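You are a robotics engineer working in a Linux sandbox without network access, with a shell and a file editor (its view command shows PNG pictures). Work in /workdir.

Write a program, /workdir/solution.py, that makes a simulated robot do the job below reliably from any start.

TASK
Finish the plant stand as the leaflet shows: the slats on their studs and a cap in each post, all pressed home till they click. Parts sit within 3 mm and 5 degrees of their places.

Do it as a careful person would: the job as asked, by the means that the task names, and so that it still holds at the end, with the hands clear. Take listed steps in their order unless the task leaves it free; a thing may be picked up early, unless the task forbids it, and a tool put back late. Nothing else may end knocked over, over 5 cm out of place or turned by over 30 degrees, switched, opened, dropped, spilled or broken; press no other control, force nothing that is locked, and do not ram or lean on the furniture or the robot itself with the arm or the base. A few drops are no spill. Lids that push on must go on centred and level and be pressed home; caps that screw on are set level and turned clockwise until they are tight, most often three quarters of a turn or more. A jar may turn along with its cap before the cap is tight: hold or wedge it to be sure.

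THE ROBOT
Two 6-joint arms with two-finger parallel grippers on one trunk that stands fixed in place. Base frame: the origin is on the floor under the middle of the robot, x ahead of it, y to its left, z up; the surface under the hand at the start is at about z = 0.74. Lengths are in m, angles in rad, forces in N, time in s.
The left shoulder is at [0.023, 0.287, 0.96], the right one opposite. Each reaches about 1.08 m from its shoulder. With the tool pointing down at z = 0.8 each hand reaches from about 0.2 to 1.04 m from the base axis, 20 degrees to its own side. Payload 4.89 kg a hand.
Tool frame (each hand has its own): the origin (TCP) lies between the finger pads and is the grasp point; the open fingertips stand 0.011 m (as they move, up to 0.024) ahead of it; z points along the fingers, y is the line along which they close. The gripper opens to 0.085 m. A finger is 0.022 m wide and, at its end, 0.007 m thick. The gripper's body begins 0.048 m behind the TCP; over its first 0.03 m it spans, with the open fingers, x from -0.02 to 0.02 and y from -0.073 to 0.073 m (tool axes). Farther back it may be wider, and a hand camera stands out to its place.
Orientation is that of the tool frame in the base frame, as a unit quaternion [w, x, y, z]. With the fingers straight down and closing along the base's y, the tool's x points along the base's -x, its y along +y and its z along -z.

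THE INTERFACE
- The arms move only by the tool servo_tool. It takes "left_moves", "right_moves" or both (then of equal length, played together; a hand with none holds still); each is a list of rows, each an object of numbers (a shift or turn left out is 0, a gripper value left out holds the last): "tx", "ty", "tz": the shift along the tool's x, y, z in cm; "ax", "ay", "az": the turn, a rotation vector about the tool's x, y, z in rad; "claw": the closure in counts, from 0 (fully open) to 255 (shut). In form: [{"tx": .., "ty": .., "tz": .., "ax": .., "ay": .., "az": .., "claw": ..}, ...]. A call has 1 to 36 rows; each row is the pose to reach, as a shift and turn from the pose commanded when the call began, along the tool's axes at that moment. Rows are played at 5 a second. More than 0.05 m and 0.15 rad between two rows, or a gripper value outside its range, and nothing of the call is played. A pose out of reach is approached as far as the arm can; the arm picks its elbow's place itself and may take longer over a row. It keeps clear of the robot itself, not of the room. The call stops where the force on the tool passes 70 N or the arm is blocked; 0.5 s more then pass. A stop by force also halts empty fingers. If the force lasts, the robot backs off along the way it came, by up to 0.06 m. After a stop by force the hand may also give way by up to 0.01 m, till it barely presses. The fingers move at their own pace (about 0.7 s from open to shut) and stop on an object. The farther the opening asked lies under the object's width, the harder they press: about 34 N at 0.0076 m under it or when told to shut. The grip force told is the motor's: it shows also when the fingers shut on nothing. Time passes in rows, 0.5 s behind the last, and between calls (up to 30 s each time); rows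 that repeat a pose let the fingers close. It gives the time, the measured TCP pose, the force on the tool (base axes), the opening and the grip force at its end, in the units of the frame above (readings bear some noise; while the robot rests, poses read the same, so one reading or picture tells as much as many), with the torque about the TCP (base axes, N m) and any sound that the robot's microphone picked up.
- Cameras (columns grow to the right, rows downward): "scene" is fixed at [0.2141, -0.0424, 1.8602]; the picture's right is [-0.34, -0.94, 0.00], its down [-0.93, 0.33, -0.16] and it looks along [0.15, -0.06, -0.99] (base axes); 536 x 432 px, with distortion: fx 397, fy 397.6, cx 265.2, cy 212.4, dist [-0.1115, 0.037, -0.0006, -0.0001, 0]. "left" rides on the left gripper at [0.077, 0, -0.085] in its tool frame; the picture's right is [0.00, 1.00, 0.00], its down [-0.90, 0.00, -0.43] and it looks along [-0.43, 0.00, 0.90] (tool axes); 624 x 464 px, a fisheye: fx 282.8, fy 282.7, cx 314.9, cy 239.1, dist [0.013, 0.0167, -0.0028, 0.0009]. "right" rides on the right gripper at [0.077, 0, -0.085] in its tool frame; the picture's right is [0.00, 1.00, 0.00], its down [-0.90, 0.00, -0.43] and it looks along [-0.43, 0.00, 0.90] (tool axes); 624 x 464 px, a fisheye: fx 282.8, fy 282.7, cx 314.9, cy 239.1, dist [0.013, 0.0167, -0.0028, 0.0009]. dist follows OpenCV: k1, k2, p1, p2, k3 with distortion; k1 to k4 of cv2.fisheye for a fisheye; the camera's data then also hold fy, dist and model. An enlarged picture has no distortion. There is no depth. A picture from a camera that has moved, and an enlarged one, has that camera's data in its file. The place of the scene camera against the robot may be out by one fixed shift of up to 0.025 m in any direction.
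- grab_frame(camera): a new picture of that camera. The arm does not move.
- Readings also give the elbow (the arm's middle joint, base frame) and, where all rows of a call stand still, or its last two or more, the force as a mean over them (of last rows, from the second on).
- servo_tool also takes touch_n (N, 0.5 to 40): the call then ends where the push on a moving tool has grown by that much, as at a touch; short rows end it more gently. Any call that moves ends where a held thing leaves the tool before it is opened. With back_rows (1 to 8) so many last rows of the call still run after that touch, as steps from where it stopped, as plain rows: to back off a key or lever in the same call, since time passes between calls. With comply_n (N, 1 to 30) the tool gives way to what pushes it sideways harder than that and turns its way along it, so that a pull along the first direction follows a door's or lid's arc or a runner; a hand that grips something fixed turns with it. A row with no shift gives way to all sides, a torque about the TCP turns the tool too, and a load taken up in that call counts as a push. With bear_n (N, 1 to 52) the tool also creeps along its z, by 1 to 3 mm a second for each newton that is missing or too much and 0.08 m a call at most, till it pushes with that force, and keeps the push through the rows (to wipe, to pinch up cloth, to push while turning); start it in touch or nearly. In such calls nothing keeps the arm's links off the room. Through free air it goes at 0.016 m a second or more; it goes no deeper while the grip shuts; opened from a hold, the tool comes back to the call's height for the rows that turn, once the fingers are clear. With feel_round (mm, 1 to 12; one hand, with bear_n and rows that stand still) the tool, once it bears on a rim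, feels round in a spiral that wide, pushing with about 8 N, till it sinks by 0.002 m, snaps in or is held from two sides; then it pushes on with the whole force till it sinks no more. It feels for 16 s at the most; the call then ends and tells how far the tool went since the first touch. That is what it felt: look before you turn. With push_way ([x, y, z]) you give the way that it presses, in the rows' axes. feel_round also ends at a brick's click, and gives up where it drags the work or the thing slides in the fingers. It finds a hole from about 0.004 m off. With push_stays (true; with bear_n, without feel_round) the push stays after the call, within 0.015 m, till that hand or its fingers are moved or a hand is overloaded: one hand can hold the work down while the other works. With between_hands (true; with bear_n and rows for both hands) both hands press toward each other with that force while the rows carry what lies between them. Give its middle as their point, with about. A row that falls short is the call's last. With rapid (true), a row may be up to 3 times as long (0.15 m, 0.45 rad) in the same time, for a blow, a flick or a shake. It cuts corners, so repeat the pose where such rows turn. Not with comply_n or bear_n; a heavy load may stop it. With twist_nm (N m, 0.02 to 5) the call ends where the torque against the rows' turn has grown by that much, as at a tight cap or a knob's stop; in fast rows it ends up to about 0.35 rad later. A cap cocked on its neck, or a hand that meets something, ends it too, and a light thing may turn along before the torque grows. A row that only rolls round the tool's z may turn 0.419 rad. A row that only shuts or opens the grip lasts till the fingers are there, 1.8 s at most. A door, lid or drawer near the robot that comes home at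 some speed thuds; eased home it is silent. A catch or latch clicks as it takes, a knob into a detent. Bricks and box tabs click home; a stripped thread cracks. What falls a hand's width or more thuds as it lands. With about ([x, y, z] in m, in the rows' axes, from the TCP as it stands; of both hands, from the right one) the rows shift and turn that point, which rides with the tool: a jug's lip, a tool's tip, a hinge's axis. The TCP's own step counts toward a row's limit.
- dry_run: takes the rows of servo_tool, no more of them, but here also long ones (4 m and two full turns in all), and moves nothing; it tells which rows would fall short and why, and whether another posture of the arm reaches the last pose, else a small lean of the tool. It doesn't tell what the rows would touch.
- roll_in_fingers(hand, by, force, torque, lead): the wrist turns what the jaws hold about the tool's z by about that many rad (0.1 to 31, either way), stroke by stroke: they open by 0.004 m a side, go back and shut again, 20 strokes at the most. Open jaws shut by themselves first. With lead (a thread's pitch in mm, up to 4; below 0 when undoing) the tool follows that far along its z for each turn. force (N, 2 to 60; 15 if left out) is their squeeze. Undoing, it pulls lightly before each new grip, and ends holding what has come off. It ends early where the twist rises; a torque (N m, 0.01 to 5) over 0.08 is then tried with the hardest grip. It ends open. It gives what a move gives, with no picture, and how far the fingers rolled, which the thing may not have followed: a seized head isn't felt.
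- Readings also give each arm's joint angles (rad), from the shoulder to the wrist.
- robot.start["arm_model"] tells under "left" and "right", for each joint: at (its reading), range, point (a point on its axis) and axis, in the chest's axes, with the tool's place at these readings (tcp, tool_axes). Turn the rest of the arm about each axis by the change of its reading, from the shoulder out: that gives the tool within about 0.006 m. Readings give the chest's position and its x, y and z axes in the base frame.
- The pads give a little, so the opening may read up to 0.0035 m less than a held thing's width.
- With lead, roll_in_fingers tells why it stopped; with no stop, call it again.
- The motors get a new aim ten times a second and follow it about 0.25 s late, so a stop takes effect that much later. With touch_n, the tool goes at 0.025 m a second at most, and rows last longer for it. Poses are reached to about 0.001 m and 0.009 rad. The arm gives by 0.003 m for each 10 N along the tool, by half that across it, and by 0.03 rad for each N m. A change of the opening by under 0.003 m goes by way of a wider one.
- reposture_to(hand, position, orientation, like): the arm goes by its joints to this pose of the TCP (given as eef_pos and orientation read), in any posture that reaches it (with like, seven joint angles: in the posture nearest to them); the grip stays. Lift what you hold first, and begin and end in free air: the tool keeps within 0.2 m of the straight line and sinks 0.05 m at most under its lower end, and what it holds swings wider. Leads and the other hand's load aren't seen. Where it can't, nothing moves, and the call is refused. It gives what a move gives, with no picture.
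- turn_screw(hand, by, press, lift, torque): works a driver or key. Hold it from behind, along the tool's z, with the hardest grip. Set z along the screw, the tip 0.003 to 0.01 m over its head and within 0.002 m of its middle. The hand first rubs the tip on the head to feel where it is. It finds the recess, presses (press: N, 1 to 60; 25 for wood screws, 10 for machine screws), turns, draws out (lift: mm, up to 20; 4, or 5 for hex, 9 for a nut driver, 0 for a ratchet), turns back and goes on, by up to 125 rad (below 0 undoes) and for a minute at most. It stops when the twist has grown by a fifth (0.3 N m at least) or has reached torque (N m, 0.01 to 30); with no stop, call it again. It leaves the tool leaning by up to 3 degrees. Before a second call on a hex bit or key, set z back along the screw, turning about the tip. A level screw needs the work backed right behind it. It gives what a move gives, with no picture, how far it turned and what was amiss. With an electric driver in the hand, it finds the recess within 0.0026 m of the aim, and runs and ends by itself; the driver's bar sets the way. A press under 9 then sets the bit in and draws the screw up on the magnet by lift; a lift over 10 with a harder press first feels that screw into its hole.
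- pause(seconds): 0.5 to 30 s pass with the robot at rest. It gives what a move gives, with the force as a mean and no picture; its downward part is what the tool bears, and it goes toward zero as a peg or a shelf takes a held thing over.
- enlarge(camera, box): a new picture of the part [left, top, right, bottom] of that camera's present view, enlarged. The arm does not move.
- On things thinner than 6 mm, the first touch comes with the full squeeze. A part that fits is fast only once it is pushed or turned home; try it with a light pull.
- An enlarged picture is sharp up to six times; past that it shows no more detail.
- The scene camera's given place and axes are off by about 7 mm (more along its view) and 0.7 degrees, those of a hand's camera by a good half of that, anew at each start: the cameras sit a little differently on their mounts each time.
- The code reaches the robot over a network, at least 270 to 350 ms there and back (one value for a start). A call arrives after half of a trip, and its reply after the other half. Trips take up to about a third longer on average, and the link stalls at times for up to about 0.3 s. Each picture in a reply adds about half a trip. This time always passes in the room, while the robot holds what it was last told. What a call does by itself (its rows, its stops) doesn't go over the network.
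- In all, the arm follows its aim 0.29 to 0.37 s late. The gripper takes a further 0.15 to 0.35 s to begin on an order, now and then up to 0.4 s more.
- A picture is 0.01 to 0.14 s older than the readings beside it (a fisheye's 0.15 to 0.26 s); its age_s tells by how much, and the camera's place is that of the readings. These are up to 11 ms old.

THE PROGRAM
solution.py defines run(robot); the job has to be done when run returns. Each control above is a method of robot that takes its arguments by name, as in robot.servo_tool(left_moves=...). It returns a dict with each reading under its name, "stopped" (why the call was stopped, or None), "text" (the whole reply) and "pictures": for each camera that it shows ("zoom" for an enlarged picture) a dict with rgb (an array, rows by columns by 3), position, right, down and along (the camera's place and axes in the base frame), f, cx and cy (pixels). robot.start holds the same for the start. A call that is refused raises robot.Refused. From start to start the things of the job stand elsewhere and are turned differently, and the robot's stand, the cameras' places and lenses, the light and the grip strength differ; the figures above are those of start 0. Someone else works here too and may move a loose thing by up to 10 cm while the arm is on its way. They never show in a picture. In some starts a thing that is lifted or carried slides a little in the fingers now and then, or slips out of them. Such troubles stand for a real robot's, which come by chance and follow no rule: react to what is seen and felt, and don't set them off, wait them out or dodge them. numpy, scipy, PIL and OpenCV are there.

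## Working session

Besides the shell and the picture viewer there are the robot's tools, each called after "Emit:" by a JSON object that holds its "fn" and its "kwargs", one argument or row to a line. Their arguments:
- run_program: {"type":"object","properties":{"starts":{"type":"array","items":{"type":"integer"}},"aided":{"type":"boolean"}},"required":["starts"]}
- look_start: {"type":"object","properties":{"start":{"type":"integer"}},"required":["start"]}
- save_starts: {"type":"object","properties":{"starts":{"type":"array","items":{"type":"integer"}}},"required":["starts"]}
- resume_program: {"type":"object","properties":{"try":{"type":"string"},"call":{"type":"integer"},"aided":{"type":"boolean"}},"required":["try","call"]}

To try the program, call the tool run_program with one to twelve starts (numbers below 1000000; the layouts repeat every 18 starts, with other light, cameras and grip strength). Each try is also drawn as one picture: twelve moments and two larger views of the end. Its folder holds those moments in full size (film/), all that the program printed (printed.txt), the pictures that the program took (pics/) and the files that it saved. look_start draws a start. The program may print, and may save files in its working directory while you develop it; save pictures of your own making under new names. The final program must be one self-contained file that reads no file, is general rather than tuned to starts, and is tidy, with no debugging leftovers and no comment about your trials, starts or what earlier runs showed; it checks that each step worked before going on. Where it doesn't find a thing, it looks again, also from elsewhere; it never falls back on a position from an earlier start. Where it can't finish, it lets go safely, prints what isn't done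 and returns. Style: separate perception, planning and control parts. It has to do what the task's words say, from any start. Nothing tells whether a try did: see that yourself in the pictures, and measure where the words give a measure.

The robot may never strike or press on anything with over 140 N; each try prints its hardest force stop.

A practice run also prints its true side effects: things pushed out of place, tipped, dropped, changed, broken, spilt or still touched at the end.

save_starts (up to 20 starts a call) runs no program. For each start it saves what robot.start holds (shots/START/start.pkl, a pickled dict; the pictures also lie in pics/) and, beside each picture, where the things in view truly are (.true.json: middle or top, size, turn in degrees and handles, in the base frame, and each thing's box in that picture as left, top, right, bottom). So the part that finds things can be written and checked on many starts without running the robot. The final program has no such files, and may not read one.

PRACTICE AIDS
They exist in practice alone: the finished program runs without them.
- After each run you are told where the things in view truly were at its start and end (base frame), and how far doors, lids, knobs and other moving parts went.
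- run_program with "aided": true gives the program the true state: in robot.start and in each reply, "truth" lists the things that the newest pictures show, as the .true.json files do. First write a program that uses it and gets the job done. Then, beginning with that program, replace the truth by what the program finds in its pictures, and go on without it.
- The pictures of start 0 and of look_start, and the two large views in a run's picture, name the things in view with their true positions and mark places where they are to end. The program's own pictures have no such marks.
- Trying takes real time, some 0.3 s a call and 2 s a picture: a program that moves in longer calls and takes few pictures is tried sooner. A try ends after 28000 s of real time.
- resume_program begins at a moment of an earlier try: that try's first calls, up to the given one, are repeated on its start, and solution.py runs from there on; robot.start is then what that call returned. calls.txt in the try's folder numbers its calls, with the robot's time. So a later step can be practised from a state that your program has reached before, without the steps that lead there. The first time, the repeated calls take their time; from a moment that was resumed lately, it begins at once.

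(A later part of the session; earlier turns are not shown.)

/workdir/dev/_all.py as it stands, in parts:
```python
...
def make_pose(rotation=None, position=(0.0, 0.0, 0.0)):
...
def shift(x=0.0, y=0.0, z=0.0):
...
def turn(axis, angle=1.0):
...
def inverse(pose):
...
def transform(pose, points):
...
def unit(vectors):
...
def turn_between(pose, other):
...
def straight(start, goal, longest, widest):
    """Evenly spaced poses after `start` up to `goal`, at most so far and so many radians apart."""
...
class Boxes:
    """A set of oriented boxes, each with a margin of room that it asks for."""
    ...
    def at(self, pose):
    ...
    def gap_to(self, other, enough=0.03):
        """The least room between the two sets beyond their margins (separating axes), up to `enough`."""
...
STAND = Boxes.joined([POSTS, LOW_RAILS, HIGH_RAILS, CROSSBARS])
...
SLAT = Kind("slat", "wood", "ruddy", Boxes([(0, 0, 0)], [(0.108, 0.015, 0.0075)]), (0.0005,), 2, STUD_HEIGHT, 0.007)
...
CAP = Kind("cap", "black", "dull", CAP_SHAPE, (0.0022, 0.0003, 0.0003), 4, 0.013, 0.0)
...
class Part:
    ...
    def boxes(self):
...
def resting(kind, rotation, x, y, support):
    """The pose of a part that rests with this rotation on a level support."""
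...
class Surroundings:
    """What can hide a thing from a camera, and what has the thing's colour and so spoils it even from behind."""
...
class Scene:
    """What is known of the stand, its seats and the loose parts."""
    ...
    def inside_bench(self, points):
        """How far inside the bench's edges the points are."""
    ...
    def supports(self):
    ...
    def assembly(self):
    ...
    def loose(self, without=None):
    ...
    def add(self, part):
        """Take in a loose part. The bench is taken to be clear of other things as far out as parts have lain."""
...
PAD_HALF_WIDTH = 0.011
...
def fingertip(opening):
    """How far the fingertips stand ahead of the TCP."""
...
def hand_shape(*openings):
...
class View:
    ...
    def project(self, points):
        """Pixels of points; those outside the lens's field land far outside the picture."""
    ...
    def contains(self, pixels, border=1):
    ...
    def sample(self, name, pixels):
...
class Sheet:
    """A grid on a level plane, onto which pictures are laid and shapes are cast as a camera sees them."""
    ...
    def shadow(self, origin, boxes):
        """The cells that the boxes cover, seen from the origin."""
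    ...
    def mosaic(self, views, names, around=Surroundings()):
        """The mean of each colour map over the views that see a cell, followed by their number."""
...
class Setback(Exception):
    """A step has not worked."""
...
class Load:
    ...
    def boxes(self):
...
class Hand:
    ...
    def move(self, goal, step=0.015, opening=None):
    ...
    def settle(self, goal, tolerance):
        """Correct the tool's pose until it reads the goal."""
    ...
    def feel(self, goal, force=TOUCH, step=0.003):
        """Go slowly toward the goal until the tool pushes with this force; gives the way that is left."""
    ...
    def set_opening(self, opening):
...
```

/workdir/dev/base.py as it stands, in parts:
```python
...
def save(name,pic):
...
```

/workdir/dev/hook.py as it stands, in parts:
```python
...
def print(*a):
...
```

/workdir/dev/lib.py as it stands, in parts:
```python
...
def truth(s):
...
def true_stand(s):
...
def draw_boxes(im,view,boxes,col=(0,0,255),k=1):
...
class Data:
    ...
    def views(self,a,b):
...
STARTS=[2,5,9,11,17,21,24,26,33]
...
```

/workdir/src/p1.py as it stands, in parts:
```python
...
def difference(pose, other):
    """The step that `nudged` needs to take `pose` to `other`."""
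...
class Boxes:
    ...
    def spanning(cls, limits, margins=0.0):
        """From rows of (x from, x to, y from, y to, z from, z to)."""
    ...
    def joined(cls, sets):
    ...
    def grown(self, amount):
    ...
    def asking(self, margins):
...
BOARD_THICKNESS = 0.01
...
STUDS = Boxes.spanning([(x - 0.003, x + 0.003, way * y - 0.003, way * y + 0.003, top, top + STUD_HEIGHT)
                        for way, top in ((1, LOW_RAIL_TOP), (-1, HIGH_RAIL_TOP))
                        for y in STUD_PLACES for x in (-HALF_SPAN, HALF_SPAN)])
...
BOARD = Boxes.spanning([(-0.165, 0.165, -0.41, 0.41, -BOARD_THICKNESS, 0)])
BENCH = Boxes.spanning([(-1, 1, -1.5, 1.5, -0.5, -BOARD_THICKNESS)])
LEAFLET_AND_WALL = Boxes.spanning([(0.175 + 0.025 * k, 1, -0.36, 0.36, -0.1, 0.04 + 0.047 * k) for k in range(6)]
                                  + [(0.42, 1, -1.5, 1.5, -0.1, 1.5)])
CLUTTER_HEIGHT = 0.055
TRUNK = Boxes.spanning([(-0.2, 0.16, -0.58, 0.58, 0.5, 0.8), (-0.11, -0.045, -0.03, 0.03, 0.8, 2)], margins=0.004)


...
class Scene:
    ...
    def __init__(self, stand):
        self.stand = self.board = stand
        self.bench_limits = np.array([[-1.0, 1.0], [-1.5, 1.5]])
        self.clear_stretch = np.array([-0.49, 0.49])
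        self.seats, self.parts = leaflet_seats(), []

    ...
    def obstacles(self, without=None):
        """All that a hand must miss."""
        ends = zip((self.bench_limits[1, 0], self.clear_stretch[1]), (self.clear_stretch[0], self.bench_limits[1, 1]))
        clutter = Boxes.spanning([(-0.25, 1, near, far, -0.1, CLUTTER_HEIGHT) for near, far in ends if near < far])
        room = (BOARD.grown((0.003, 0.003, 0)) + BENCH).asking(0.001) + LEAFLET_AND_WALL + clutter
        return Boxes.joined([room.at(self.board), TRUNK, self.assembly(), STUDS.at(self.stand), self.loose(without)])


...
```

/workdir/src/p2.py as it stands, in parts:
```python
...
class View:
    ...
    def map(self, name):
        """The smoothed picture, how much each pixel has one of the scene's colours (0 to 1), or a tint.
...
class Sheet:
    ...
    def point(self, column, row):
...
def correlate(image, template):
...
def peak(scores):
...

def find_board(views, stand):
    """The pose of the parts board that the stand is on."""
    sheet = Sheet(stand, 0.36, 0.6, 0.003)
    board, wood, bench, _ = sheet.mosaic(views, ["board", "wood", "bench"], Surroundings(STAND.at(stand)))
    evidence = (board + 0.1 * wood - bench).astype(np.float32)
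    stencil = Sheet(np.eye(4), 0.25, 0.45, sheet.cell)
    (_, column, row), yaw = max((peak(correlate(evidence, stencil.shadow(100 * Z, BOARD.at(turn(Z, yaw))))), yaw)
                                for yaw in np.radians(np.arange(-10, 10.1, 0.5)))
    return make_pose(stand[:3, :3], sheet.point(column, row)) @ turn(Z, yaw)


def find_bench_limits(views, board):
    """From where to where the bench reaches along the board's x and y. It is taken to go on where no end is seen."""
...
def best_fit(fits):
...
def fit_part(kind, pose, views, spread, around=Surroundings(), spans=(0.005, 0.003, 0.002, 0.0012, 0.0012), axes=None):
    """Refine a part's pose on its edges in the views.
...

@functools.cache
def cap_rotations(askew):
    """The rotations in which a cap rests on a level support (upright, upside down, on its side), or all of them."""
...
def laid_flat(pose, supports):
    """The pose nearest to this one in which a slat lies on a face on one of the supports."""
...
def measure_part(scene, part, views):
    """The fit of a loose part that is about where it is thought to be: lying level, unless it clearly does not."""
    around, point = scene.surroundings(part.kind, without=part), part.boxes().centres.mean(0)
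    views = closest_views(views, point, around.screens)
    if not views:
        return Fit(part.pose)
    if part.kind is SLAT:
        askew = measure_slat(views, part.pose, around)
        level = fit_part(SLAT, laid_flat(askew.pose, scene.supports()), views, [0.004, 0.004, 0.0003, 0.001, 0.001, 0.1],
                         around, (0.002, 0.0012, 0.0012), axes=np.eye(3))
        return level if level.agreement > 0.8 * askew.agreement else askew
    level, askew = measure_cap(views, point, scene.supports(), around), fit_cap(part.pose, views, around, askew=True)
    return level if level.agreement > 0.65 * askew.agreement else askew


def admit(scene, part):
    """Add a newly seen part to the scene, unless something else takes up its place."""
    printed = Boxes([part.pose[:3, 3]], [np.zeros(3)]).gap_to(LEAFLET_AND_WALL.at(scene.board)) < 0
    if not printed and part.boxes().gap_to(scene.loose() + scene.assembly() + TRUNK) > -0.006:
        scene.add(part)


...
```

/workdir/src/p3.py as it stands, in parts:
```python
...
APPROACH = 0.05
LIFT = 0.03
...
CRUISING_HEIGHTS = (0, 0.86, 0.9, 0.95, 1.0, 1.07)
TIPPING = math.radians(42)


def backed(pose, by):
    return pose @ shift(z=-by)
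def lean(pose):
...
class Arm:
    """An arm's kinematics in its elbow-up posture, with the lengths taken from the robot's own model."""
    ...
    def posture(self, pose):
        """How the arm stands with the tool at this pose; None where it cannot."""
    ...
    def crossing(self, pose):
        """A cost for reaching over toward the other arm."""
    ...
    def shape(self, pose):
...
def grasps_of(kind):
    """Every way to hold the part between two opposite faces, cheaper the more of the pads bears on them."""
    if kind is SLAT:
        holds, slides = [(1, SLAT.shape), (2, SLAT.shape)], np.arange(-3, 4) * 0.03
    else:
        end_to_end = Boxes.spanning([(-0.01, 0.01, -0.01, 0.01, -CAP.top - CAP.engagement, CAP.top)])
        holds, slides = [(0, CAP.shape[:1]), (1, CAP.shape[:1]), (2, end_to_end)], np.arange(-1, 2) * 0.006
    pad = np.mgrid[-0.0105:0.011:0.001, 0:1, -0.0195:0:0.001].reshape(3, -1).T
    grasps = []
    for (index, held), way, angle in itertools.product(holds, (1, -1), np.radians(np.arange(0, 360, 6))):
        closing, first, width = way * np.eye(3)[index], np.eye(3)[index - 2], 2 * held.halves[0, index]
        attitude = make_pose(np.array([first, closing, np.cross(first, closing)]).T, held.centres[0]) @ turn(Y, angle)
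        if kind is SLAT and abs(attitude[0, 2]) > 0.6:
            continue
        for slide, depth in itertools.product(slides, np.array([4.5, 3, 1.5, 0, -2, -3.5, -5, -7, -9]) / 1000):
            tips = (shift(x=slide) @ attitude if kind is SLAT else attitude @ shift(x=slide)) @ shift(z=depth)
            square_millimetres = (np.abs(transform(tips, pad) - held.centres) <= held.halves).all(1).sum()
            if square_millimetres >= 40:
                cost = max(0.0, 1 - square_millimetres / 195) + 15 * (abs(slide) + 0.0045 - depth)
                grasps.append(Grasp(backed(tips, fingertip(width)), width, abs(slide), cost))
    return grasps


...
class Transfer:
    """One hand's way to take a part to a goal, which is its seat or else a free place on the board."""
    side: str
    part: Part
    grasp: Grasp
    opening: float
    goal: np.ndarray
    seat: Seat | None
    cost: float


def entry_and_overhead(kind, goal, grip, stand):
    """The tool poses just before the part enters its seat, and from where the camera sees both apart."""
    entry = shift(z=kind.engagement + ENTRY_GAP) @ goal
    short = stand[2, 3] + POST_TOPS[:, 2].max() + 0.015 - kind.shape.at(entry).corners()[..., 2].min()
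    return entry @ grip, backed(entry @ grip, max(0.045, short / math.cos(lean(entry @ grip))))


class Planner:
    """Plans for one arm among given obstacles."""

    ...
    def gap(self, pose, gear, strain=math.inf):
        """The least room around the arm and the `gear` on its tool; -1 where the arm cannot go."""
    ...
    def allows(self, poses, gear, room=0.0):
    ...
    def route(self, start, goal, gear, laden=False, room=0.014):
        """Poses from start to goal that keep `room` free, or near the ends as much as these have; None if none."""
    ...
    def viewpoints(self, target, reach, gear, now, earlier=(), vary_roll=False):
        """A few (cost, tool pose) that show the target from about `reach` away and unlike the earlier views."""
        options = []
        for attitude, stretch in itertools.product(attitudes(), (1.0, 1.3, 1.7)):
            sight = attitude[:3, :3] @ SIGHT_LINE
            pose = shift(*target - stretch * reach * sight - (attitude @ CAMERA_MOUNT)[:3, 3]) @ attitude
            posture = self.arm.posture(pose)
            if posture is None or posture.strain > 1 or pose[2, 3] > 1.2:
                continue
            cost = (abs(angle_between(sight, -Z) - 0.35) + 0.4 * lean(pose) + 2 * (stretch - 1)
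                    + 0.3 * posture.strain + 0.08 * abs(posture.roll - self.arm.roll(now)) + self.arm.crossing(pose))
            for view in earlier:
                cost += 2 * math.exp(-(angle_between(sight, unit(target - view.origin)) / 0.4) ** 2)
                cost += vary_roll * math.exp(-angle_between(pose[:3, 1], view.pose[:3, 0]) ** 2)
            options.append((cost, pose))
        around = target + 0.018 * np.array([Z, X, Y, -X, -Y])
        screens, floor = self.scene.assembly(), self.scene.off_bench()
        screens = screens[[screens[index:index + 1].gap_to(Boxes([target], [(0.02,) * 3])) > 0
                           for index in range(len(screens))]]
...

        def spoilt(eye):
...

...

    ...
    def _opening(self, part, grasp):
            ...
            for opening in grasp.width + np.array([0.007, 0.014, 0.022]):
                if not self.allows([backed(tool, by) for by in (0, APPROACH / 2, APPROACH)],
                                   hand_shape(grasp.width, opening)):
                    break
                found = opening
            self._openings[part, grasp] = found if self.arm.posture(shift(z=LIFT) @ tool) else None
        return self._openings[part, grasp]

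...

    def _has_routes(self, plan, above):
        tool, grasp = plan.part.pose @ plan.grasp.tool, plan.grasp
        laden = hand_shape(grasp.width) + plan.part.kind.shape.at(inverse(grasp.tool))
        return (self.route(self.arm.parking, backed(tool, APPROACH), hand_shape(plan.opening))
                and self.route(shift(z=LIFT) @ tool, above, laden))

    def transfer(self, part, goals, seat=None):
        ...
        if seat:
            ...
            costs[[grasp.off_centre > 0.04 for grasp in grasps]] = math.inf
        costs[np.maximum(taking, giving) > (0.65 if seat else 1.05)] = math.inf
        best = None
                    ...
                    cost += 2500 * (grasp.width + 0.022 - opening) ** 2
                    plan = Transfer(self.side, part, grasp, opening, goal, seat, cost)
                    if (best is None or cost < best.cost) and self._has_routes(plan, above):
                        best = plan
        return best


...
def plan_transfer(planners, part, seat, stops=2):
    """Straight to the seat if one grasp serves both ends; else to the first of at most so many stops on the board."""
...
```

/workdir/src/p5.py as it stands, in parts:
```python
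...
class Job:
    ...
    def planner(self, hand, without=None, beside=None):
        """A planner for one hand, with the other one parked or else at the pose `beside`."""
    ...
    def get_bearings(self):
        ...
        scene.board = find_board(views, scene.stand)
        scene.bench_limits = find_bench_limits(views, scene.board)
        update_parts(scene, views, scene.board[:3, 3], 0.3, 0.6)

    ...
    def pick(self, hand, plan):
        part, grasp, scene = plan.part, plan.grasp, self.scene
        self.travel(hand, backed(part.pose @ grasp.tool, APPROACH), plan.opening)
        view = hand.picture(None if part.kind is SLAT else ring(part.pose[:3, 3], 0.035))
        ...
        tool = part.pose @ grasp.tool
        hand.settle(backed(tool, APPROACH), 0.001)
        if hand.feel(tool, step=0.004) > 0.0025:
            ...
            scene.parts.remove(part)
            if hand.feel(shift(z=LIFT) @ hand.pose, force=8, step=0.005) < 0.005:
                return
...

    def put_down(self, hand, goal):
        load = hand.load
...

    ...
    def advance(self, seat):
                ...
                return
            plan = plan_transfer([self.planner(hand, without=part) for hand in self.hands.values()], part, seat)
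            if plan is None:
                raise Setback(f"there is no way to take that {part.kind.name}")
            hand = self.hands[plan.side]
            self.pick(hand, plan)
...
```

```bash
cd /workdir; rm -rf /tmp/src_v3; cp -r src /tmp/src_v3; python3 - <<'E'
p='src/p3.py'; s=open(p).read()
def rep(a,b,n=1):
    global s
    assert s.count(a)>=1,a
    s=s.replace(a,b) if n==0 else s.replace(a,b,n)
rep('''@functools.cache
def attitudes():''','''def approach_to(pose):
    """The pose from which the tool goes straight ahead to this one."""
    return backed(pose, APPROACH / max(math.cos(lean(pose)), 0.5))


def fingertips_at(point, attitude):
    """The tool pose at which the lowest spot of the shut fingertips is at the point."""
    lowest = np.clip(-attitude[2, :2] / 0.1, -1, 1) * (PAD_HALF_WIDTH, 0.007)
    return shift(*point) @ attitude @ shift(-lowest[0], -lowest[1], -fingertip(0))


@functools.cache
def attitudes():''')
rep("[(1, SLAT.shape), (2, SLAT.shape)], np.arange(-3, 4) * 0.03","[(1, SLAT.shape), (2, SLAT.shape)], (0, 0.03, -0.03, 0.06, -0.06, 0.08, -0.08, 0.1, -0.1)")
rep('''    opening: float
    goal: np.ndarray
    seat: Seat | None
    cost: float
''','''    opening: float
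    way_out: np.ndarray     # the shift that takes the part clear of where it lay
    goal: np.ndarray
    seat: Seat | None
    cost: float


@dataclass(eq=False)
class Shove:
    """One hand's way to push a hemmed-in part into the open, with the tool going from `start` by `travel`."""
    side: str
    start: np.ndarray
    travel: np.ndarray
    cost: float
''')
rep('''        options = []
        for attitude in [make_pose(now[:3, :3]), *attitudes()]:
            lowest = np.clip(-attitude[2, :2] / 0.1, -1, 1) * (PAD_HALF_WIDTH, 0.007)
            pose = shift(*point) @ attitude @ shift(-lowest[0], -lowest[1], -fingertip(0))
            options.append((3 * lean(pose) + turn_between(pose, now), pose))
        return next((pose for _, pose in sorted(options, key=lambda option: option[0])
                     if self.allows([shift(z=0.004) @ pose, shift(z=0.02) @ pose], hand_shape(0))), None)
''','''        poses = [fingertips_at(point, attitude) for attitude in (make_pose(now[:3, :3]), *attitudes())]
        return next((pose for pose in sorted(poses, key=lambda pose: 3 * lean(pose) + turn_between(pose, now))
                     if self.allows([shift(z=0.004) @ pose, shift(z=0.02) @ pose], hand_shape(0))), None)

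    # ----- Shoves

    def shove(self, part, way, length):
        """The easiest way to push the part so far along a level direction; None if there is none."""
        corners, middle = part.boxes().corners().reshape(-1, 3), part.boxes().centres.mean(0)
        behind = middle + way * (((corners - middle) @ way).min() - PAD_HALF_WIDTH - RUN_UP)
        heading, travel = turn(Z, math.atan2(way[1], way[0])), way * (length + RUN_UP)
        for attitude in attitudes()[::3]:
            start = fingertips_at((*behind[:2], corners[:, 2].min() + 0.004), heading @ attitude)
            descent, end = straight(approach_to(start), start, 0.02, 1), shift(*travel) @ start
            if (self.allows(descent + straight(start, end, 0.01, 1) + [approach_to(end)], hand_shape(0))
                    and all(hand_shape(0).at(pose).gap_to(part.boxes()) > 0.002 for pose in descent)
                    and self.route(self.arm.parking, approach_to(start), hand_shape(0))):
                return Shove(self.side, start, travel, lean(start) + self.arm.crossing(start))
        return None
''')
rep('''                if not self.allows([backed(tool, by) for by in (0, APPROACH / 2, APPROACH)],
                                   hand_shape(grasp.width, opening)):
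                    break
                found = opening
            self._openings[part, grasp] = found if self.arm.posture(shift(z=LIFT) @ tool) else None
''','''                if not self.allows([tool, *straight(tool, approach_to(tool), 0.026, 1)],
                                   hand_shape(grasp.width, opening)):
                    break
                found = opening
            self._openings[part, grasp] = found
''')
rep('''    def _has_routes(self, plan, above):
        tool, grasp = plan.part.pose @ plan.grasp.tool, plan.grasp
        laden = hand_shape(grasp.width) + plan.part.kind.shape.at(inverse(grasp.tool))
        return (self.route(self.arm.parking, backed(tool, APPROACH), hand_shape(plan.opening))
                and self.route(shift(z=LIFT) @ tool, above, laden))
''','''    def _way_out(self, part, grasp, opening, above):
        """The first shift of the gripped part, up or back, if the hand has routes to it and on to `above`."""
        tool, laden = part.pose @ grasp.tool, hand_shape(grasp.width) + part.kind.shape.at(inverse(grasp.tool))
        room = min(0.0, self.gap(tool, laden)) - 0.001
        for way_out in shift(z=LIFT), approach_to(tool) @ inverse(tool):
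            if (all(self.gap(pose, laden) >= room for pose in straight(tool, way_out @ tool, 0.015, 1))
                    and self.route(self.arm.parking, approach_to(tool), hand_shape(opening))
                    and self.route(way_out @ tool, above, laden)):
                return way_out
        return None
''')
rep('''                    plan = Transfer(self.side, part, grasp, opening, goal, seat, cost)
                    if (best is None or cost < best.cost) and self._has_routes(plan, above):
                        best = plan
''','''                    way_out = None if best and cost >= best.cost else self._way_out(part, grasp, opening, above)
                    if way_out is not None:
                        best = Transfer(self.side, part, grasp, opening, way_out, goal, seat, cost)
''')
rep("(0.65 if seat else 1.05)] = math.inf","(0.65 if seat else STEEPEST_LEAN)] = math.inf")
rep("TIPPING = math.radians(42)\n","TIPPING = math.radians(42)\nSTEEPEST_LEAN = 1.3\nRUN_UP = 0.008\n")
s=s.rstrip('\n')+'''


def plan_shove(planners, part):
    """The push that gains the most room around a place to grip the part; None if no push gains any."""
    scene = planners[0].scene
    others, obstacles = scene.assembly() + scene.loose(without=part), scene.obstacles(without=part)
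    ends = np.outer((-0.8, 0, 0.8), X) * part.kind.shape.halves[0]

    def room(boxes):
        spots = boxes.centres[0] + ends @ part.pose[:3, :3].T
        return max(Boxes([spot + 0.1 * Z], [0.1 * Z]).gap_to(others, enough=0.06) for spot in spots)

    now, count, options = part.boxes().at(shift(z=0.003)), 2 if part.kind is SLAT else 12, []
    level = unit(part.pose[:3, 0] * (1, 1, 0) + 1e-6 * X)
    for way in (turn(Z, 2 * math.pi * k / count)[:3, :3] @ level for k in range(count)):
        for length in np.arange(1, 13) * 0.01:
            moved = now.at(shift(*way * length))
            if (moved.gap_to(obstacles) < min(0.0, now.gap_to(obstacles)) - 0.001
                    or scene.inside_bench(moved.centres).min() < 0.04):
                break
            options.append((room(moved) - room(now) - 0.15 * length, way, length))
    for gain, way, length in sorted(options, key=lambda option: -option[0]):
        shoves = [planner.shove(part, way, length) for planner in planners if gain > 0]
        if any(shoves):
            return min(filter(None, shoves), key=lambda shove: shove.cost)
    return None
'''
open(p,'w').write(s)

p='src/p5.py'; s=open(p).read()
rep("self.travel(hand, backed(part.pose @ grasp.tool, APPROACH), plan.opening)","self.travel(hand, approach_to(part.pose @ grasp.tool), plan.opening)")
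rep("hand.settle(backed(tool, APPROACH), 0.001)","hand.settle(approach_to(tool), 0.001)")
rep("hand.feel(shift(z=LIFT) @ hand.pose, force=8, step=0.005)","hand.feel(plan.way_out @ hand.pose, force=8, step=0.005)")
rep('''    def put_down(self, hand, goal):''','''    def shove(self, part, plan):
        """Push a part along with the shut fingertips, too gently to shift the stand."""
        hand = self.hands[plan.side]
        self.travel(hand, approach_to(plan.start), opening=0)
        hand.set_opening(0)
        hand.settle(approach_to(plan.start), 0.001)
        if hand.feel(plan.start, step=0.004) > 0.0025:
            raise Setback(f"the fingers met something behind the {part.kind.name}")
        short = hand.feel(shift(*plan.travel) @ plan.start, force=3.5, step=0.004)
        part.pose = shift(*plan.travel - (short + RUN_UP) * unit(plan.travel)) @ part.pose
        hand.move(shift(*-0.004 * unit(plan.travel)) @ hand.pose)
        hand.move(approach_to(hand.pose), step=0.008)

    def put_down(self, hand, goal):''')
rep('''            plan = plan_transfer([self.planner(hand, without=part) for hand in self.hands.values()], part, seat)
            if plan is None:
                raise Setback(f"there is no way to take that {part.kind.name}")
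''','''            planners = [self.planner(hand, without=part) for hand in self.hands.values()]
            plan = plan_transfer(planners, part, seat)
            if plan is None:
                shove = plan_shove(planners, part)
                if shove is None:
                    raise Setback(f"there is no way to take that {part.kind.name}")
                return self.shove(part, shove)
''')
open(p,'w').write(s)

p='src/p2.py'; s=open(p).read()
rep('''        level = fit_part(SLAT, laid_flat(askew.pose, scene.supports()), views, [0.004, 0.004, 0.0003, 0.001, 0.001, 0.1],
                         around, (0.002, 0.0012, 0.0012), axes=np.eye(3))
''','''        level = best_fit(fit_part(SLAT, laid_flat(pose, scene.supports()), views, [0.004, 0.004, 3e-4, 1e-3, 1e-3, 0.1],
                                  around, (0.002, 0.0012, 0.0012), axes=np.eye(3)) for pose in (part.pose, askew.pose))
''')
open(p,'w').write(s)
E
cat > dev/pl.py <<'E'
from lib import *
# offline planning for hemmed-in parts
_st=pickle.load(open('/workdir/shots/0/start.pkl','rb'))
_chest=make_pose(np.array(_st['chest axes']).T,_st['chest position'])
ARMS={k:Arm(_st['arm_model'][k],_chest) for k in('left','right')}
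def mk_scene(s,filled):
    sc=Scene(true_stand(s)); sc.board=sc.stand@shift(-.025,0,0); sc.bench_limits=np.array([[-.207,1],[-.473,1]])
    for q in sc.seats[:filled]: q.filled=True
    return sc
def planners(sc,part):
    return [Planner(k,ARMS[k],sc,sc.obstacles(part)+ARMS[o].shape(ARMS[o].parking)) for k,o in(('left','right'),('right','left'))]
def solve(sc,part,seat):
    out=''
    for _ in range(3):
        P=planners(sc,part); r=plan_transfer(P,part,seat)
        if r: return out+'%s %s lean%.0f %s sl%.0f'%(r.side[0],'seat' if r.seat else 'stage',np.degrees(lean(part.pose@r.grasp.tool)),'up' if abs(r.way_out[2,3]-LIFT)<1e-6 else 'back',r.grasp.off_centre*1000)
        sh=plan_shove(P,part)
        if not sh: return out+'NONE'
        out+='shove%s l%.0f '%((sh.travel[:2]@sc.stand[:2,:2]*1000).round(),np.degrees(lean(sh.start))); part.pose=shift(*sh.travel-RUN_UP*unit(sh.travel))@part.pose
    return out+'NONE'
if __name__=='__main__':
    what=sys.argv[1]
    for s in map(int,sys.argv[2:]):
        if what=='slat':
            for x,y,yaw,n in [(-.025,-.203,1,5),(0,-.2,0,5),(.01,.2,0,2),(.04,.199,0,2),(-.01,-.199,0,3)]:
                sc=mk_scene(s,n); part=Part(SLAT,sc.stand@resting(SLAT,turn(Z,np.radians(yaw)),x,y,0),1); sc.add(part); t=time.time()
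                print(s,x,y,solve(sc,part,sc.seats[n]),'%.0fs'%(time.time()-t),flush=True)
        else:
            for x,y,yaw in [(-.095,.085,10),(-.07,.085,30),(-.095,-.085,20),(-.06,-.085,40),(0,-.085,0),(.08,-.085,15),(.09,.085,5),(0,.2,20),(0,.026,0),(-.125,0,10),(.125,.17,0)]:
                sc=mk_scene(s,6); part=Part(CAP,sc.stand@resting(CAP,turn(Z,np.radians(yaw)),x,y,0),1); sc.add(part); t=time.time()
                print(s,x,y,yaw,solve(sc,part,sc.seats[6]),'%.0fs'%(time.time()-t),flush=True)
E
(timeout 550 python3 dev/pl.py cap 2 > /tmp/o1.txt 2>&1 &); sleep 3; timeout 500 python3 dev/pl.py slat 17 16 1 11; cat /tmp/o1.txt
```

```text
17 -0.025 -0.203 l stage lean24 up sl100 4s
17 0 -0.2 NONE 13s
17 0.01 0.2 NONE 11s
17 0.04 0.199 NONE 11s
17 -0.01 -0.199 NONE 13s
16 -0.025 -0.203 shove[-68.  -1.] l40 NONE 21s
16 0 -0.2 NONE 12s
16 0.01 0.2 NONE 12s
16 0.04 0.199 NONE 12s
16 -0.01 -0.199 NONE 14s
1 -0.025 -0.203 r stage lean24 up sl100 1s
1 0 -0.2 NONE 8s
1 0.01 0.2 NONE 9s
1 0.04 0.199 NONE 8s
1 -0.01 -0.199 NONE 9s
11 -0.025 -0.203 r stage lean24 up sl100 4s
11 0 -0.2 NONE 12s
11 0.01 0.2 NONE 9s
11 0.04 0.199 NONE 8s
11 -0.01 -0.199 NONE 14s
2 -0.095 0.085 10 l stage lean48 back sl6 6s
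2 -0.07 0.085 30 NONE 30s
2 -0.095 -0.085 20 l stage lean42 back sl6 5s
2 -0.06 -0.085 40 NONE 33s
2 0 -0.085 0 NONE 30s
2 0.08 -0.085 15 NONE 32s
2 0.09 0.085 5 NONE 29s
2 0 0.2 20 l seat lean0 up sl0 0s
2 0 0.026 0 NONE 21s
2 -0.125 0 10 l seat lean24 up sl0 2s
```

```bash
cd /workdir; cat > dev/pl2.py <<'E'
from pl import *
sc=mk_scene(17,5); part=Part(SLAT,sc.stand@resting(SLAT,np.eye(4),0,-.2,0),1); sc.add(part); P=planners(sc,part)[1]
way=-X; length=.06
corners, middle = part.boxes().corners().reshape(-1, 3), part.boxes().centres.mean(0)
behind = middle + way * (((corners - middle) @ way).min() - PAD_HALF_WIDTH - RUN_UP)
heading, travel = turn(Z, math.atan2(way[1], way[0])), way * (length + RUN_UP)
out=[]
for attitude in attitudes()[::3]:
    start = fingertips_at((*behind[:2], corners[:, 2].min() + 0.004), heading @ attitude)
    descent, end = straight(approach_to(start), start, 0.02, 1), shift(*travel) @ start
    g=[P.gap(p,hand_shape(0),1) for p in descent + straight(start, end, 0.01, 1) + [approach_to(end)]]
    out.append((min(g),start[:3,2].round(2),start[:3,1].round(2),(np.array(g)*1000).round(),min(hand_shape(0).at(pose).gap_to(part.boxes()) for pose in descent)))
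for o in sorted(out,key=lambda o:-o[0])[:10]: print(*o)
E
python3 dev/pl2.py; cat /tmp/o1.txt | tail -2
```

```text
-0.0024132640601293577 [ 0.46  0.46 -0.76] [-0.88  0.12 -0.46] [20. 12. 10.  2.  2. -2. -2. -2. -2.  2.  2. 30.] 0.001833266889584068
-0.013000000000000119 [ 0.    0.64 -0.76] [-0.    0.76  0.64] [ 11.   2.  -4. -13.  -3.   3.   3.   3.   3.   3.   3.  30.] 0.008000000000000007
-0.016730605377476386 [ 0.46  0.46 -0.76] [-0.12  0.88  0.46] [ 10.  -0.  -8. -17. -14.  -8.  -5.  -2.   1.   3.   3.  30.] 0.010323455600133433
-0.01787032467005175 [ 0.46  0.46 -0.76] [ 0.88 -0.12  0.46] [ 20.   6. -10. -18. -11. -11. -11. -11. -11. -11. -11.  30.] 0.0018332668895841581
-0.020047882025724828 [ 0.31  0.31 -0.9 ] [-0.95  0.05 -0.31] [ -1. -14. -20. -20. -19. -12.  -4.  -4.  -1.  -1.  17.] 0.007091666426173204
-0.020736107246291068 [ 0.    0.43 -0.9 ] [-0.    0.9   0.43] [  0.   0.  -3. -10. -19. -21. -21. -15.  -6.  -2.  12.] 0.008000000000000007
-0.021789565680593537 [ 0.    0.43 -0.9 ] [-1.  0.  0.] [ -4. -11. -22. -14. -10.  -3.  -3.  -3.  -3.  -2.  21.] 0.004499999999999962
-0.02239795977423479 [ 0.64  0.   -0.76] [-0.76  0.   -0.64] [ -9.  -9. -10. -12. -14. -14. -10.  -9.  -9. -15. -22. -22.] -0.0014419456343272349
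-0.024000000000000014 [ 0.64 -0.   -0.76] [0.76 0.   0.64] [-23. -24. -24. -12. -14. -14. -12. -12. -12. -15. -22. -22.] -0.0014419456343272349
-0.024809426344684533 [ 0.    0.43 -0.9 ] [1. 0. 0.] [ -4. -11. -22. -15. -24. -25. -25. -20. -11.  -5.  21.] 0.004499999999999962
2 -0.125 0 10 l seat lean24 up sl0 2s
2 0.125 0.17 0 NONE 21s
```

```bash
cd /workdir; cat > dev/lf.py <<'E'
from lib import *
ims=[]
for s in [2,5,9,11,17,21]:
    D=Data(s); V=D.views(0,D.marks[0][1])
    sh=Sheet(D.board@shift(.3,0,-.01),.2,.55,.002)
    P=sh.point(*np.meshgrid(np.arange(sh.shape[1]),np.arange(sh.shape[0])))
    tot=0;cnt=0
    for v in V:
        px=v.project(P); seen=v.contains(px)*(1-sh.shadow(v.origin,v.blind+STAND.at(D.stand)))
        tot=tot+v.sample('smooth',px)*seen[...,None]; cnt=cnt+seen
    im=(tot/np.maximum(cnt,1)[...,None]).astype(np.uint8)
    b,c=sh.mosaic(V,['bench'],Surroundings(STAND.at(D.stand)))
    L=[t for t in truth(s) if 'leaflet' in t['name']][0]
    pose=shift(*L['centre'])@turn(Z,np.radians(L['yaw']))
    cs=transform(inverse(sh.pose)@pose,np.array([(1,1,0),(1,-1,0),(-1,-1,0),(-1,1,0)])*np.array(L['size'])/2)[:,:2]/sh.cell+sh.half
    im=np.ascontiguousarray(im); cv2.polylines(im,[cs.round().astype(np.int32)],True,(255,0,0),1)
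    ims.append(np.vstack([im,np.dstack([(b*255).astype(np.uint8)]*3)]))
Image.fromarray(np.hstack(ims)).save('/tmp/a.png')
E
python3 dev/lf.py
```

```text
(no output)
```

View /tmp/a.png

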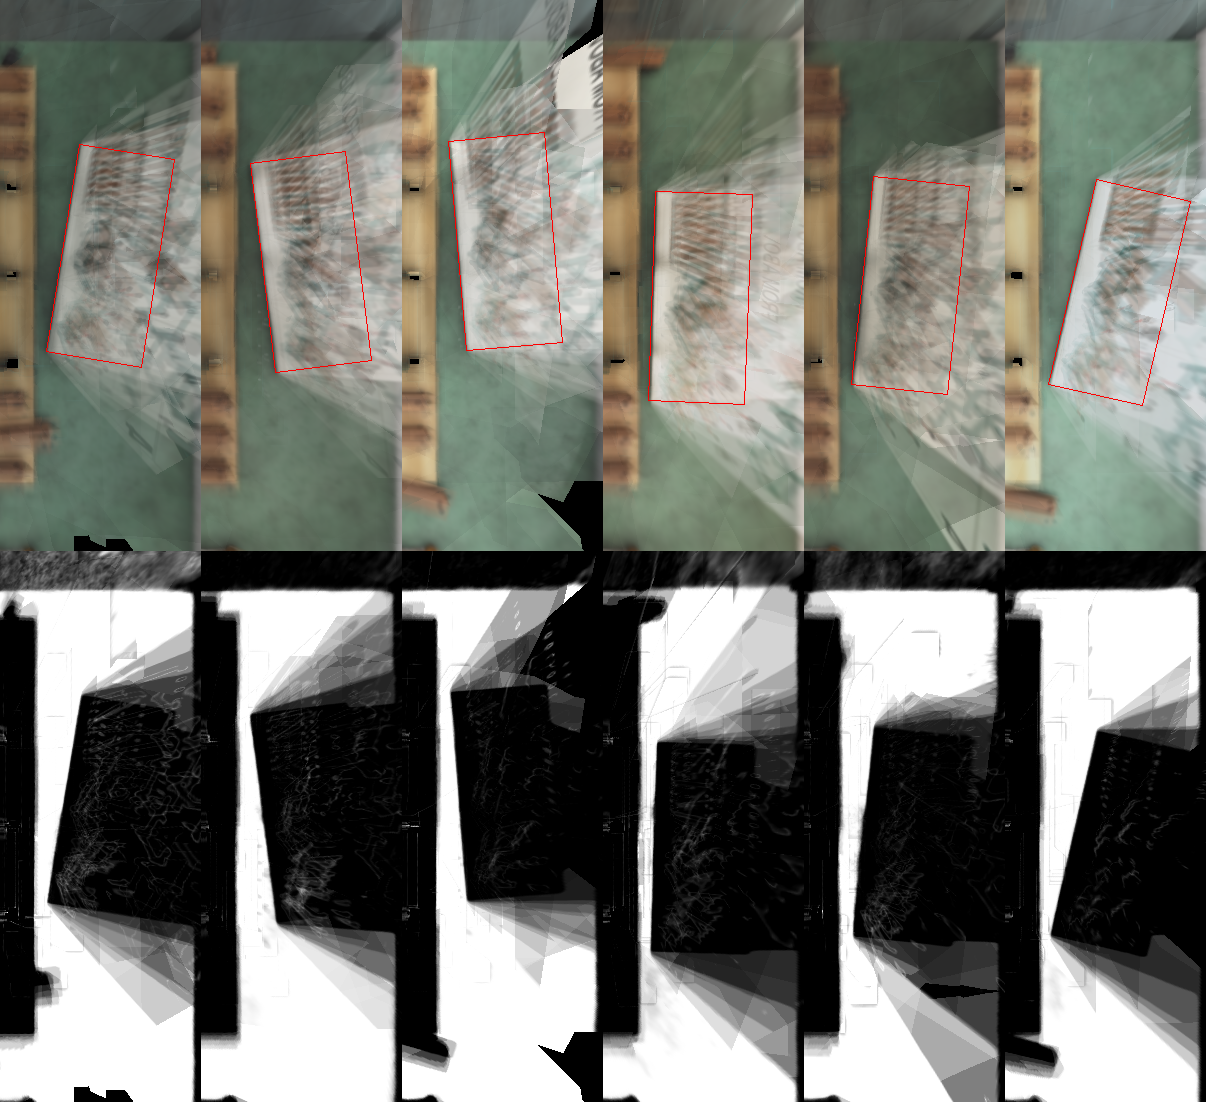

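View /workdir/runs/013_start16/film.png

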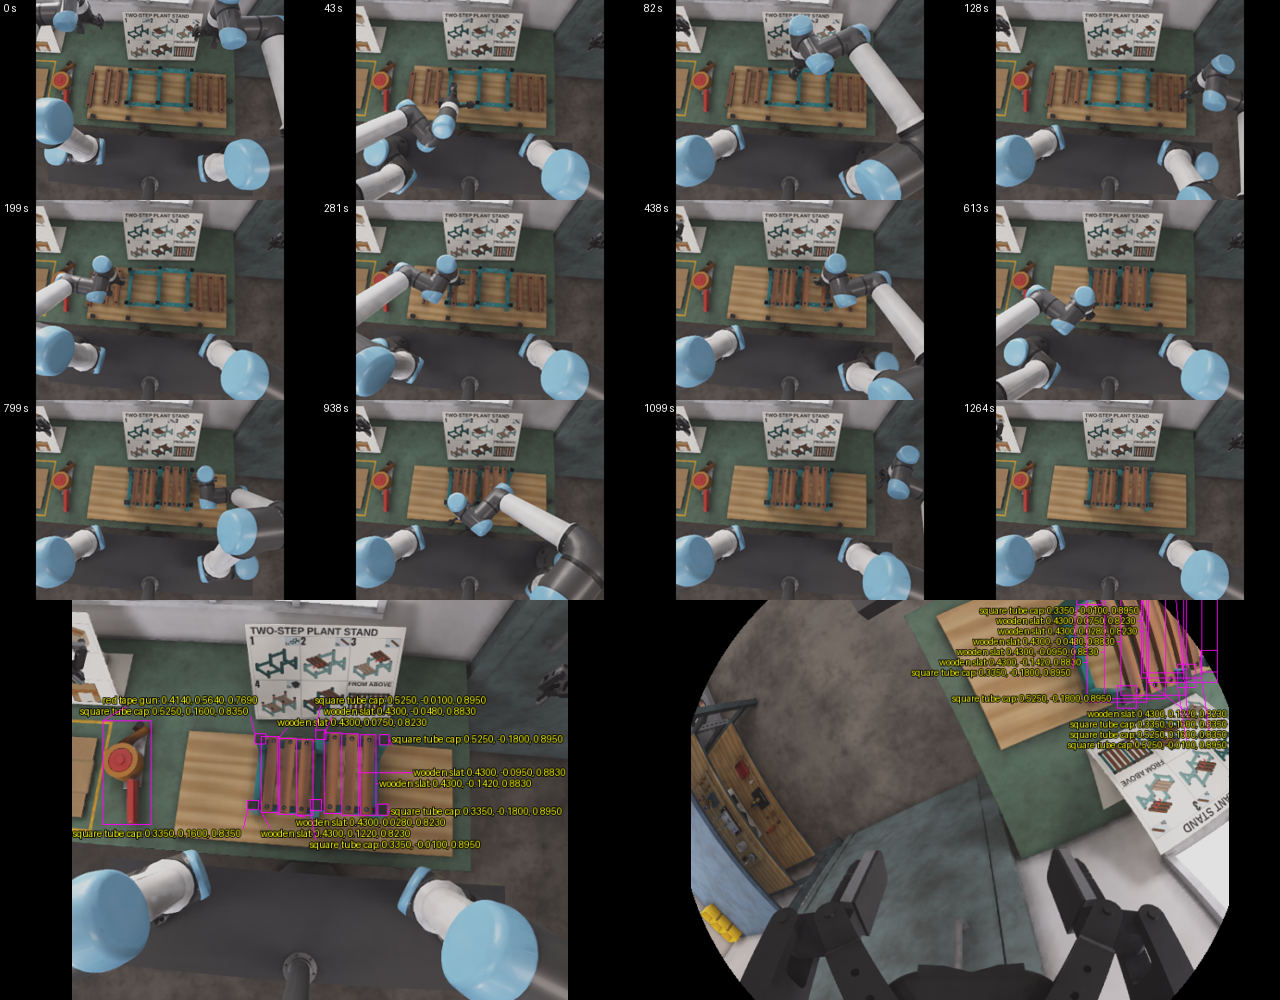

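```bash
cd /workdir; python3 - <<'E'
def rep(a,b,n=1):
    global s
    assert s.count(a)>=1,a
    s=s.replace(a,b) if n==0 else s.replace(a,b,n)
p='src/p1.py'; s=open(p).read()
rep('''LEAFLET_AND_WALL = Boxes.spanning([(0.175 + 0.025 * k, 1, -0.36, 0.36, -0.1, 0.04 + 0.047 * k) for k in range(6)]
                                  + [(0.42, 1, -1.5, 1.5, -0.1, 1.5)])
CLUTTER_HEIGHT = 0.055
TRUNK = Boxes.spanning([(-0.2, 0.16, -0.58, 0.58, 0.5, 0.8), (-0.11, -0.045, -0.03, 0.03, 0.8, 2)], margins=0.004)
''','''WALL = Boxes.spanning([(0.42, 1, -1.5, 1.5, -0.1, 1.5)])
CLUTTER_HEIGHT = 0.055

# ----- The leaflet on its rest, from the middle of the foot's front edge; and the robot's trunk, in the base frame.

LEAFLET_FOOT = Boxes.spanning([(0, 0.19, -0.21, 0.21, 0, 0.006)])
LEAFLET_SHEET = Boxes.spanning([(0, 0.08, -0.21, 0.21, 0, 0.3)]).at(shift(x=0.02) @ turn(Y, math.radians(29)))
LEAFLET = (LEAFLET_FOOT + LEAFLET_SHEET).asking(0.005)
TRUNK = Boxes.spanning([(-0.2, 0.16, -0.58, 0.58, 0.5, 0.8), (-0.11, -0.045, -0.03, 0.03, 0.8, 2)], margins=0.004)
''')
rep('''        self.stand = self.board = stand
''','''        self.stand = self.board = stand
        self.leaflet = LEAFLET.grown((0, 0.15, 0.02)).at(stand @ shift(0.155, 0, -BOARD_THICKNESS))
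''')
rep('''.asking(0.001) + LEAFLET_AND_WALL + clutter
        return Boxes.joined([room.at(self.board), TRUNK, self.assembly(), STUDS.at(self.stand), self.loose(without)])''','''.asking(0.001) + WALL + clutter
        return Boxes.joined([room.at(self.board), self.leaflet, TRUNK, self.assembly(), STUDS.at(self.stand),
                             self.loose(without)])''')
open(p,'w').write(s)
p='src/p2.py'; s=open(p).read()
rep('''def find_board(views, stand):
    """The pose of the parts board that the stand is on."""
    sheet = Sheet(stand, 0.36, 0.6, 0.003)
    board, wood, bench, _ = sheet.mosaic(views, ["board", "wood", "bench"], Surroundings(STAND.at(stand)))
    evidence = (board + 0.1 * wood - bench).astype(np.float32)
    stencil = Sheet(np.eye(4), 0.25, 0.45, sheet.cell)
    (_, column, row), yaw = max((peak(correlate(evidence, stencil.shadow(100 * Z, BOARD.at(turn(Z, yaw))))), yaw)
                                for yaw in np.radians(np.arange(-10, 10.1, 0.5)))
    return make_pose(stand[:3, :3], sheet.point(column, row)) @ turn(Z, yaw)
''','''def best_cover(sheet, evidence, inside, outside=Boxes()):
    """The pose on the sheet at which one shape covers the most of the evidence and another the least."""
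    stencil = Sheet(np.eye(4), 0.28, 0.45, sheet.cell)

    def best_at(yaw):
        first, second = (stencil.shadow(100 * Z, boxes.at(turn(Z, yaw))) for boxes in (inside, outside))
        return *peak(correlate(evidence.astype(np.float32), first - second * (1 - first))), yaw

    _, column, row, yaw = max(map(best_at, np.radians(np.arange(-20, 20.1, 0.5))))
    return make_pose(sheet.pose[:3, :3], sheet.point(column, row)) @ turn(Z, yaw)


def find_board(views, stand):
    """The pose of the parts board that the stand is on."""
    sheet = Sheet(stand, 0.36, 0.6, 0.003)
    board, wood, bench, _ = sheet.mosaic(views, ["board", "wood", "bench"], Surroundings(STAND.at(stand)))
    return best_cover(sheet, board + 0.1 * wood - bench, BOARD)


def find_leaflet(views, scene):
    """The leaflet's boxes, by where the front of its foot hides the bench behind the board."""
    sheet = Sheet(scene.board @ shift(0.28, 0, -BOARD_THICKNESS), 0.11, 0.45, 0.003)
    bench, count = sheet.mosaic(views, ["bench"], Surroundings(STAND.at(scene.stand)))
    front = Boxes.spanning([(0, 0.04, -0.21, 0.21, 0, 0)])
    return LEAFLET.at(best_cover(sheet, (0.5 - bench) * (count > 0), front, front.grown(0.02).at(shift(x=-0.02))))
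''')
rep('''    printed = Boxes([part.pose[:3, 3]], [np.zeros(3)]).gap_to(LEAFLET_AND_WALL.at(scene.board)) < 0
    if not printed and part.boxes().gap_to(scene.loose() + scene.assembly() + TRUNK) > -0.006:
        scene.add(part)
''','''    fixed = scene.leaflet.asking(0) + WALL.at(scene.board) + TRUNK
    if part.boxes().gap_to(scene.loose() + scene.assembly() + fixed) > -0.006:
        scene.add(part)
''')
open(p,'w').write(s)
p='src/p5.py'; s=open(p).read()
rep('''        scene.bench_limits = find_bench_limits(views, scene.board)
''','''        scene.bench_limits, scene.leaflet = find_bench_limits(views, scene.board), find_leaflet(views, scene)
''')
open(p,'w').write(s)
E
cat > dev/lf2.py <<'E'
from lib import *
ims=[]
for s in STARTS:
    D=Data(s); V=D.views(0,D.marks[0][1]); sc=D.scene(); t=time.time()
    b=find_board(V,D.stand); L=find_leaflet(V,sc)
    T=[t for t in truth(s) if 'leaflet' in t['name']][0]
    pose=shift(*T['centre'])@turn(Z,np.radians(T['yaw']+90))@shift(-.0965)
    got=make_pose(L.axes[0],L.centres[0])@shift(-.095)
    print(s,(difference(pose,got)[[0,1,5]]*1000).round(1),(difference(D.board,b)[[0,1,5]]*1000).round(1),'%.1fs'%(time.time()-t))
    if s in(2,11,21):
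        top=L.centres[1]
        VV=sorted([v for v in V if v.model=='fisheye' and v.contains(v.project(top))],key=lambda v:-abs((v.origin-top)@got[:3,1]))[:3:2]
        for v in VV:
            im=cv2.resize(v.rgb,None,fx=1,fy=1); draw_boxes(im,v,L,(255,0,0)); ims.append(im)
Image.fromarray(np.vstack([np.hstack(ims[:3]),np.hstack(ims[3:6])])).save('/tmp/a.png')
E
python3 dev/lf2.py
```

```text
2 [ 3.9 -3.2  7.8] [0. 0. 0.] 1.7s
5 [2.5 6.4 0.5] [0. 0. 0.] 1.5s
9 [ 4.3 -0.6 17.2] [0. 0. 0.] 1.6s
11 [ 5.1 -2.2 -0.1] [0. 0. 0.] 1.6s
17 [ 1.1 -1.   0.1] [0. 0. 0.] 1.7s
21 [ 3.9 -1.5  0.5] [0. 0. 0.] 1.6s
24 [ 3.9 -0.5  7.8] [0. 0. 0.] 1.5s
26 [ 1.3 -0.2 19.2] [0. 0. 0.] 1.7sTraceback (most recent call last):
  File "/workdir/dev/lf2.py", line 6, in <module>
    T=[t for t in truth(s) if 'leaflet' in t['name']][0]
      ~~~~~~~~~~~~~~~~~~~~~~~~~~~~~~~~~~~~~~~~~~~~~~~^^^
IndexError: list index out of range
```

View /tmp/a.png

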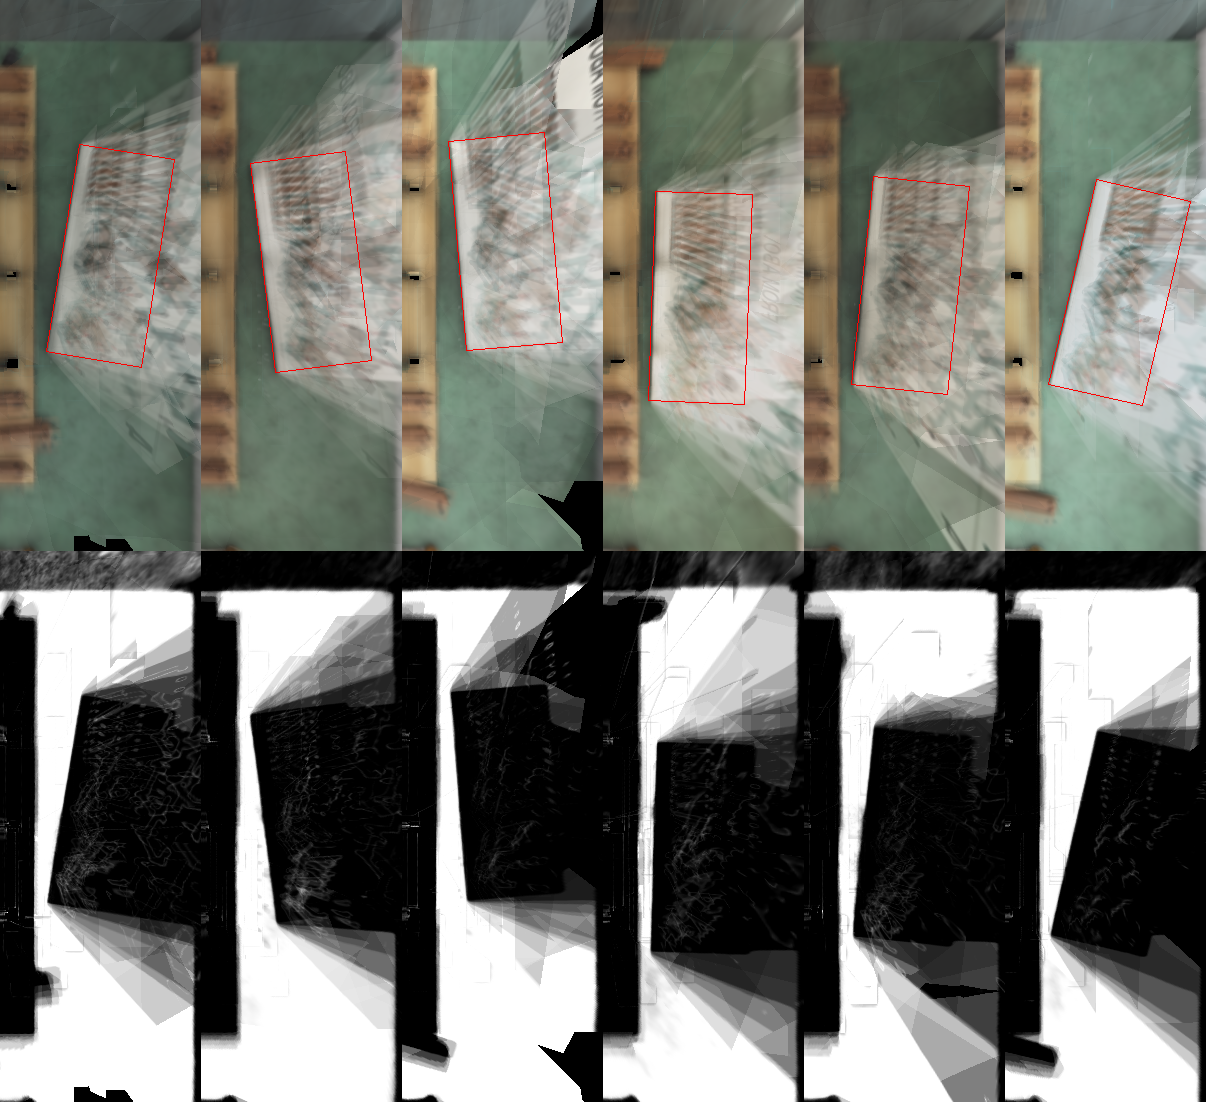

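```bash
cd /workdir; sed -i 's/for s in STARTS:/for s in [2,11,21]:/' dev/lf2.py; python3 dev/lf2.py
```

```text
2 [ 3.9 -3.2  7.8] [0. 0. 0.] 1.8s
11 [ 5.1 -2.2 -0.1] [0. 0. 0.] 1.5s
21 [ 3.9 -1.5  0.5] [0. 0. 0.] 1.5s
```

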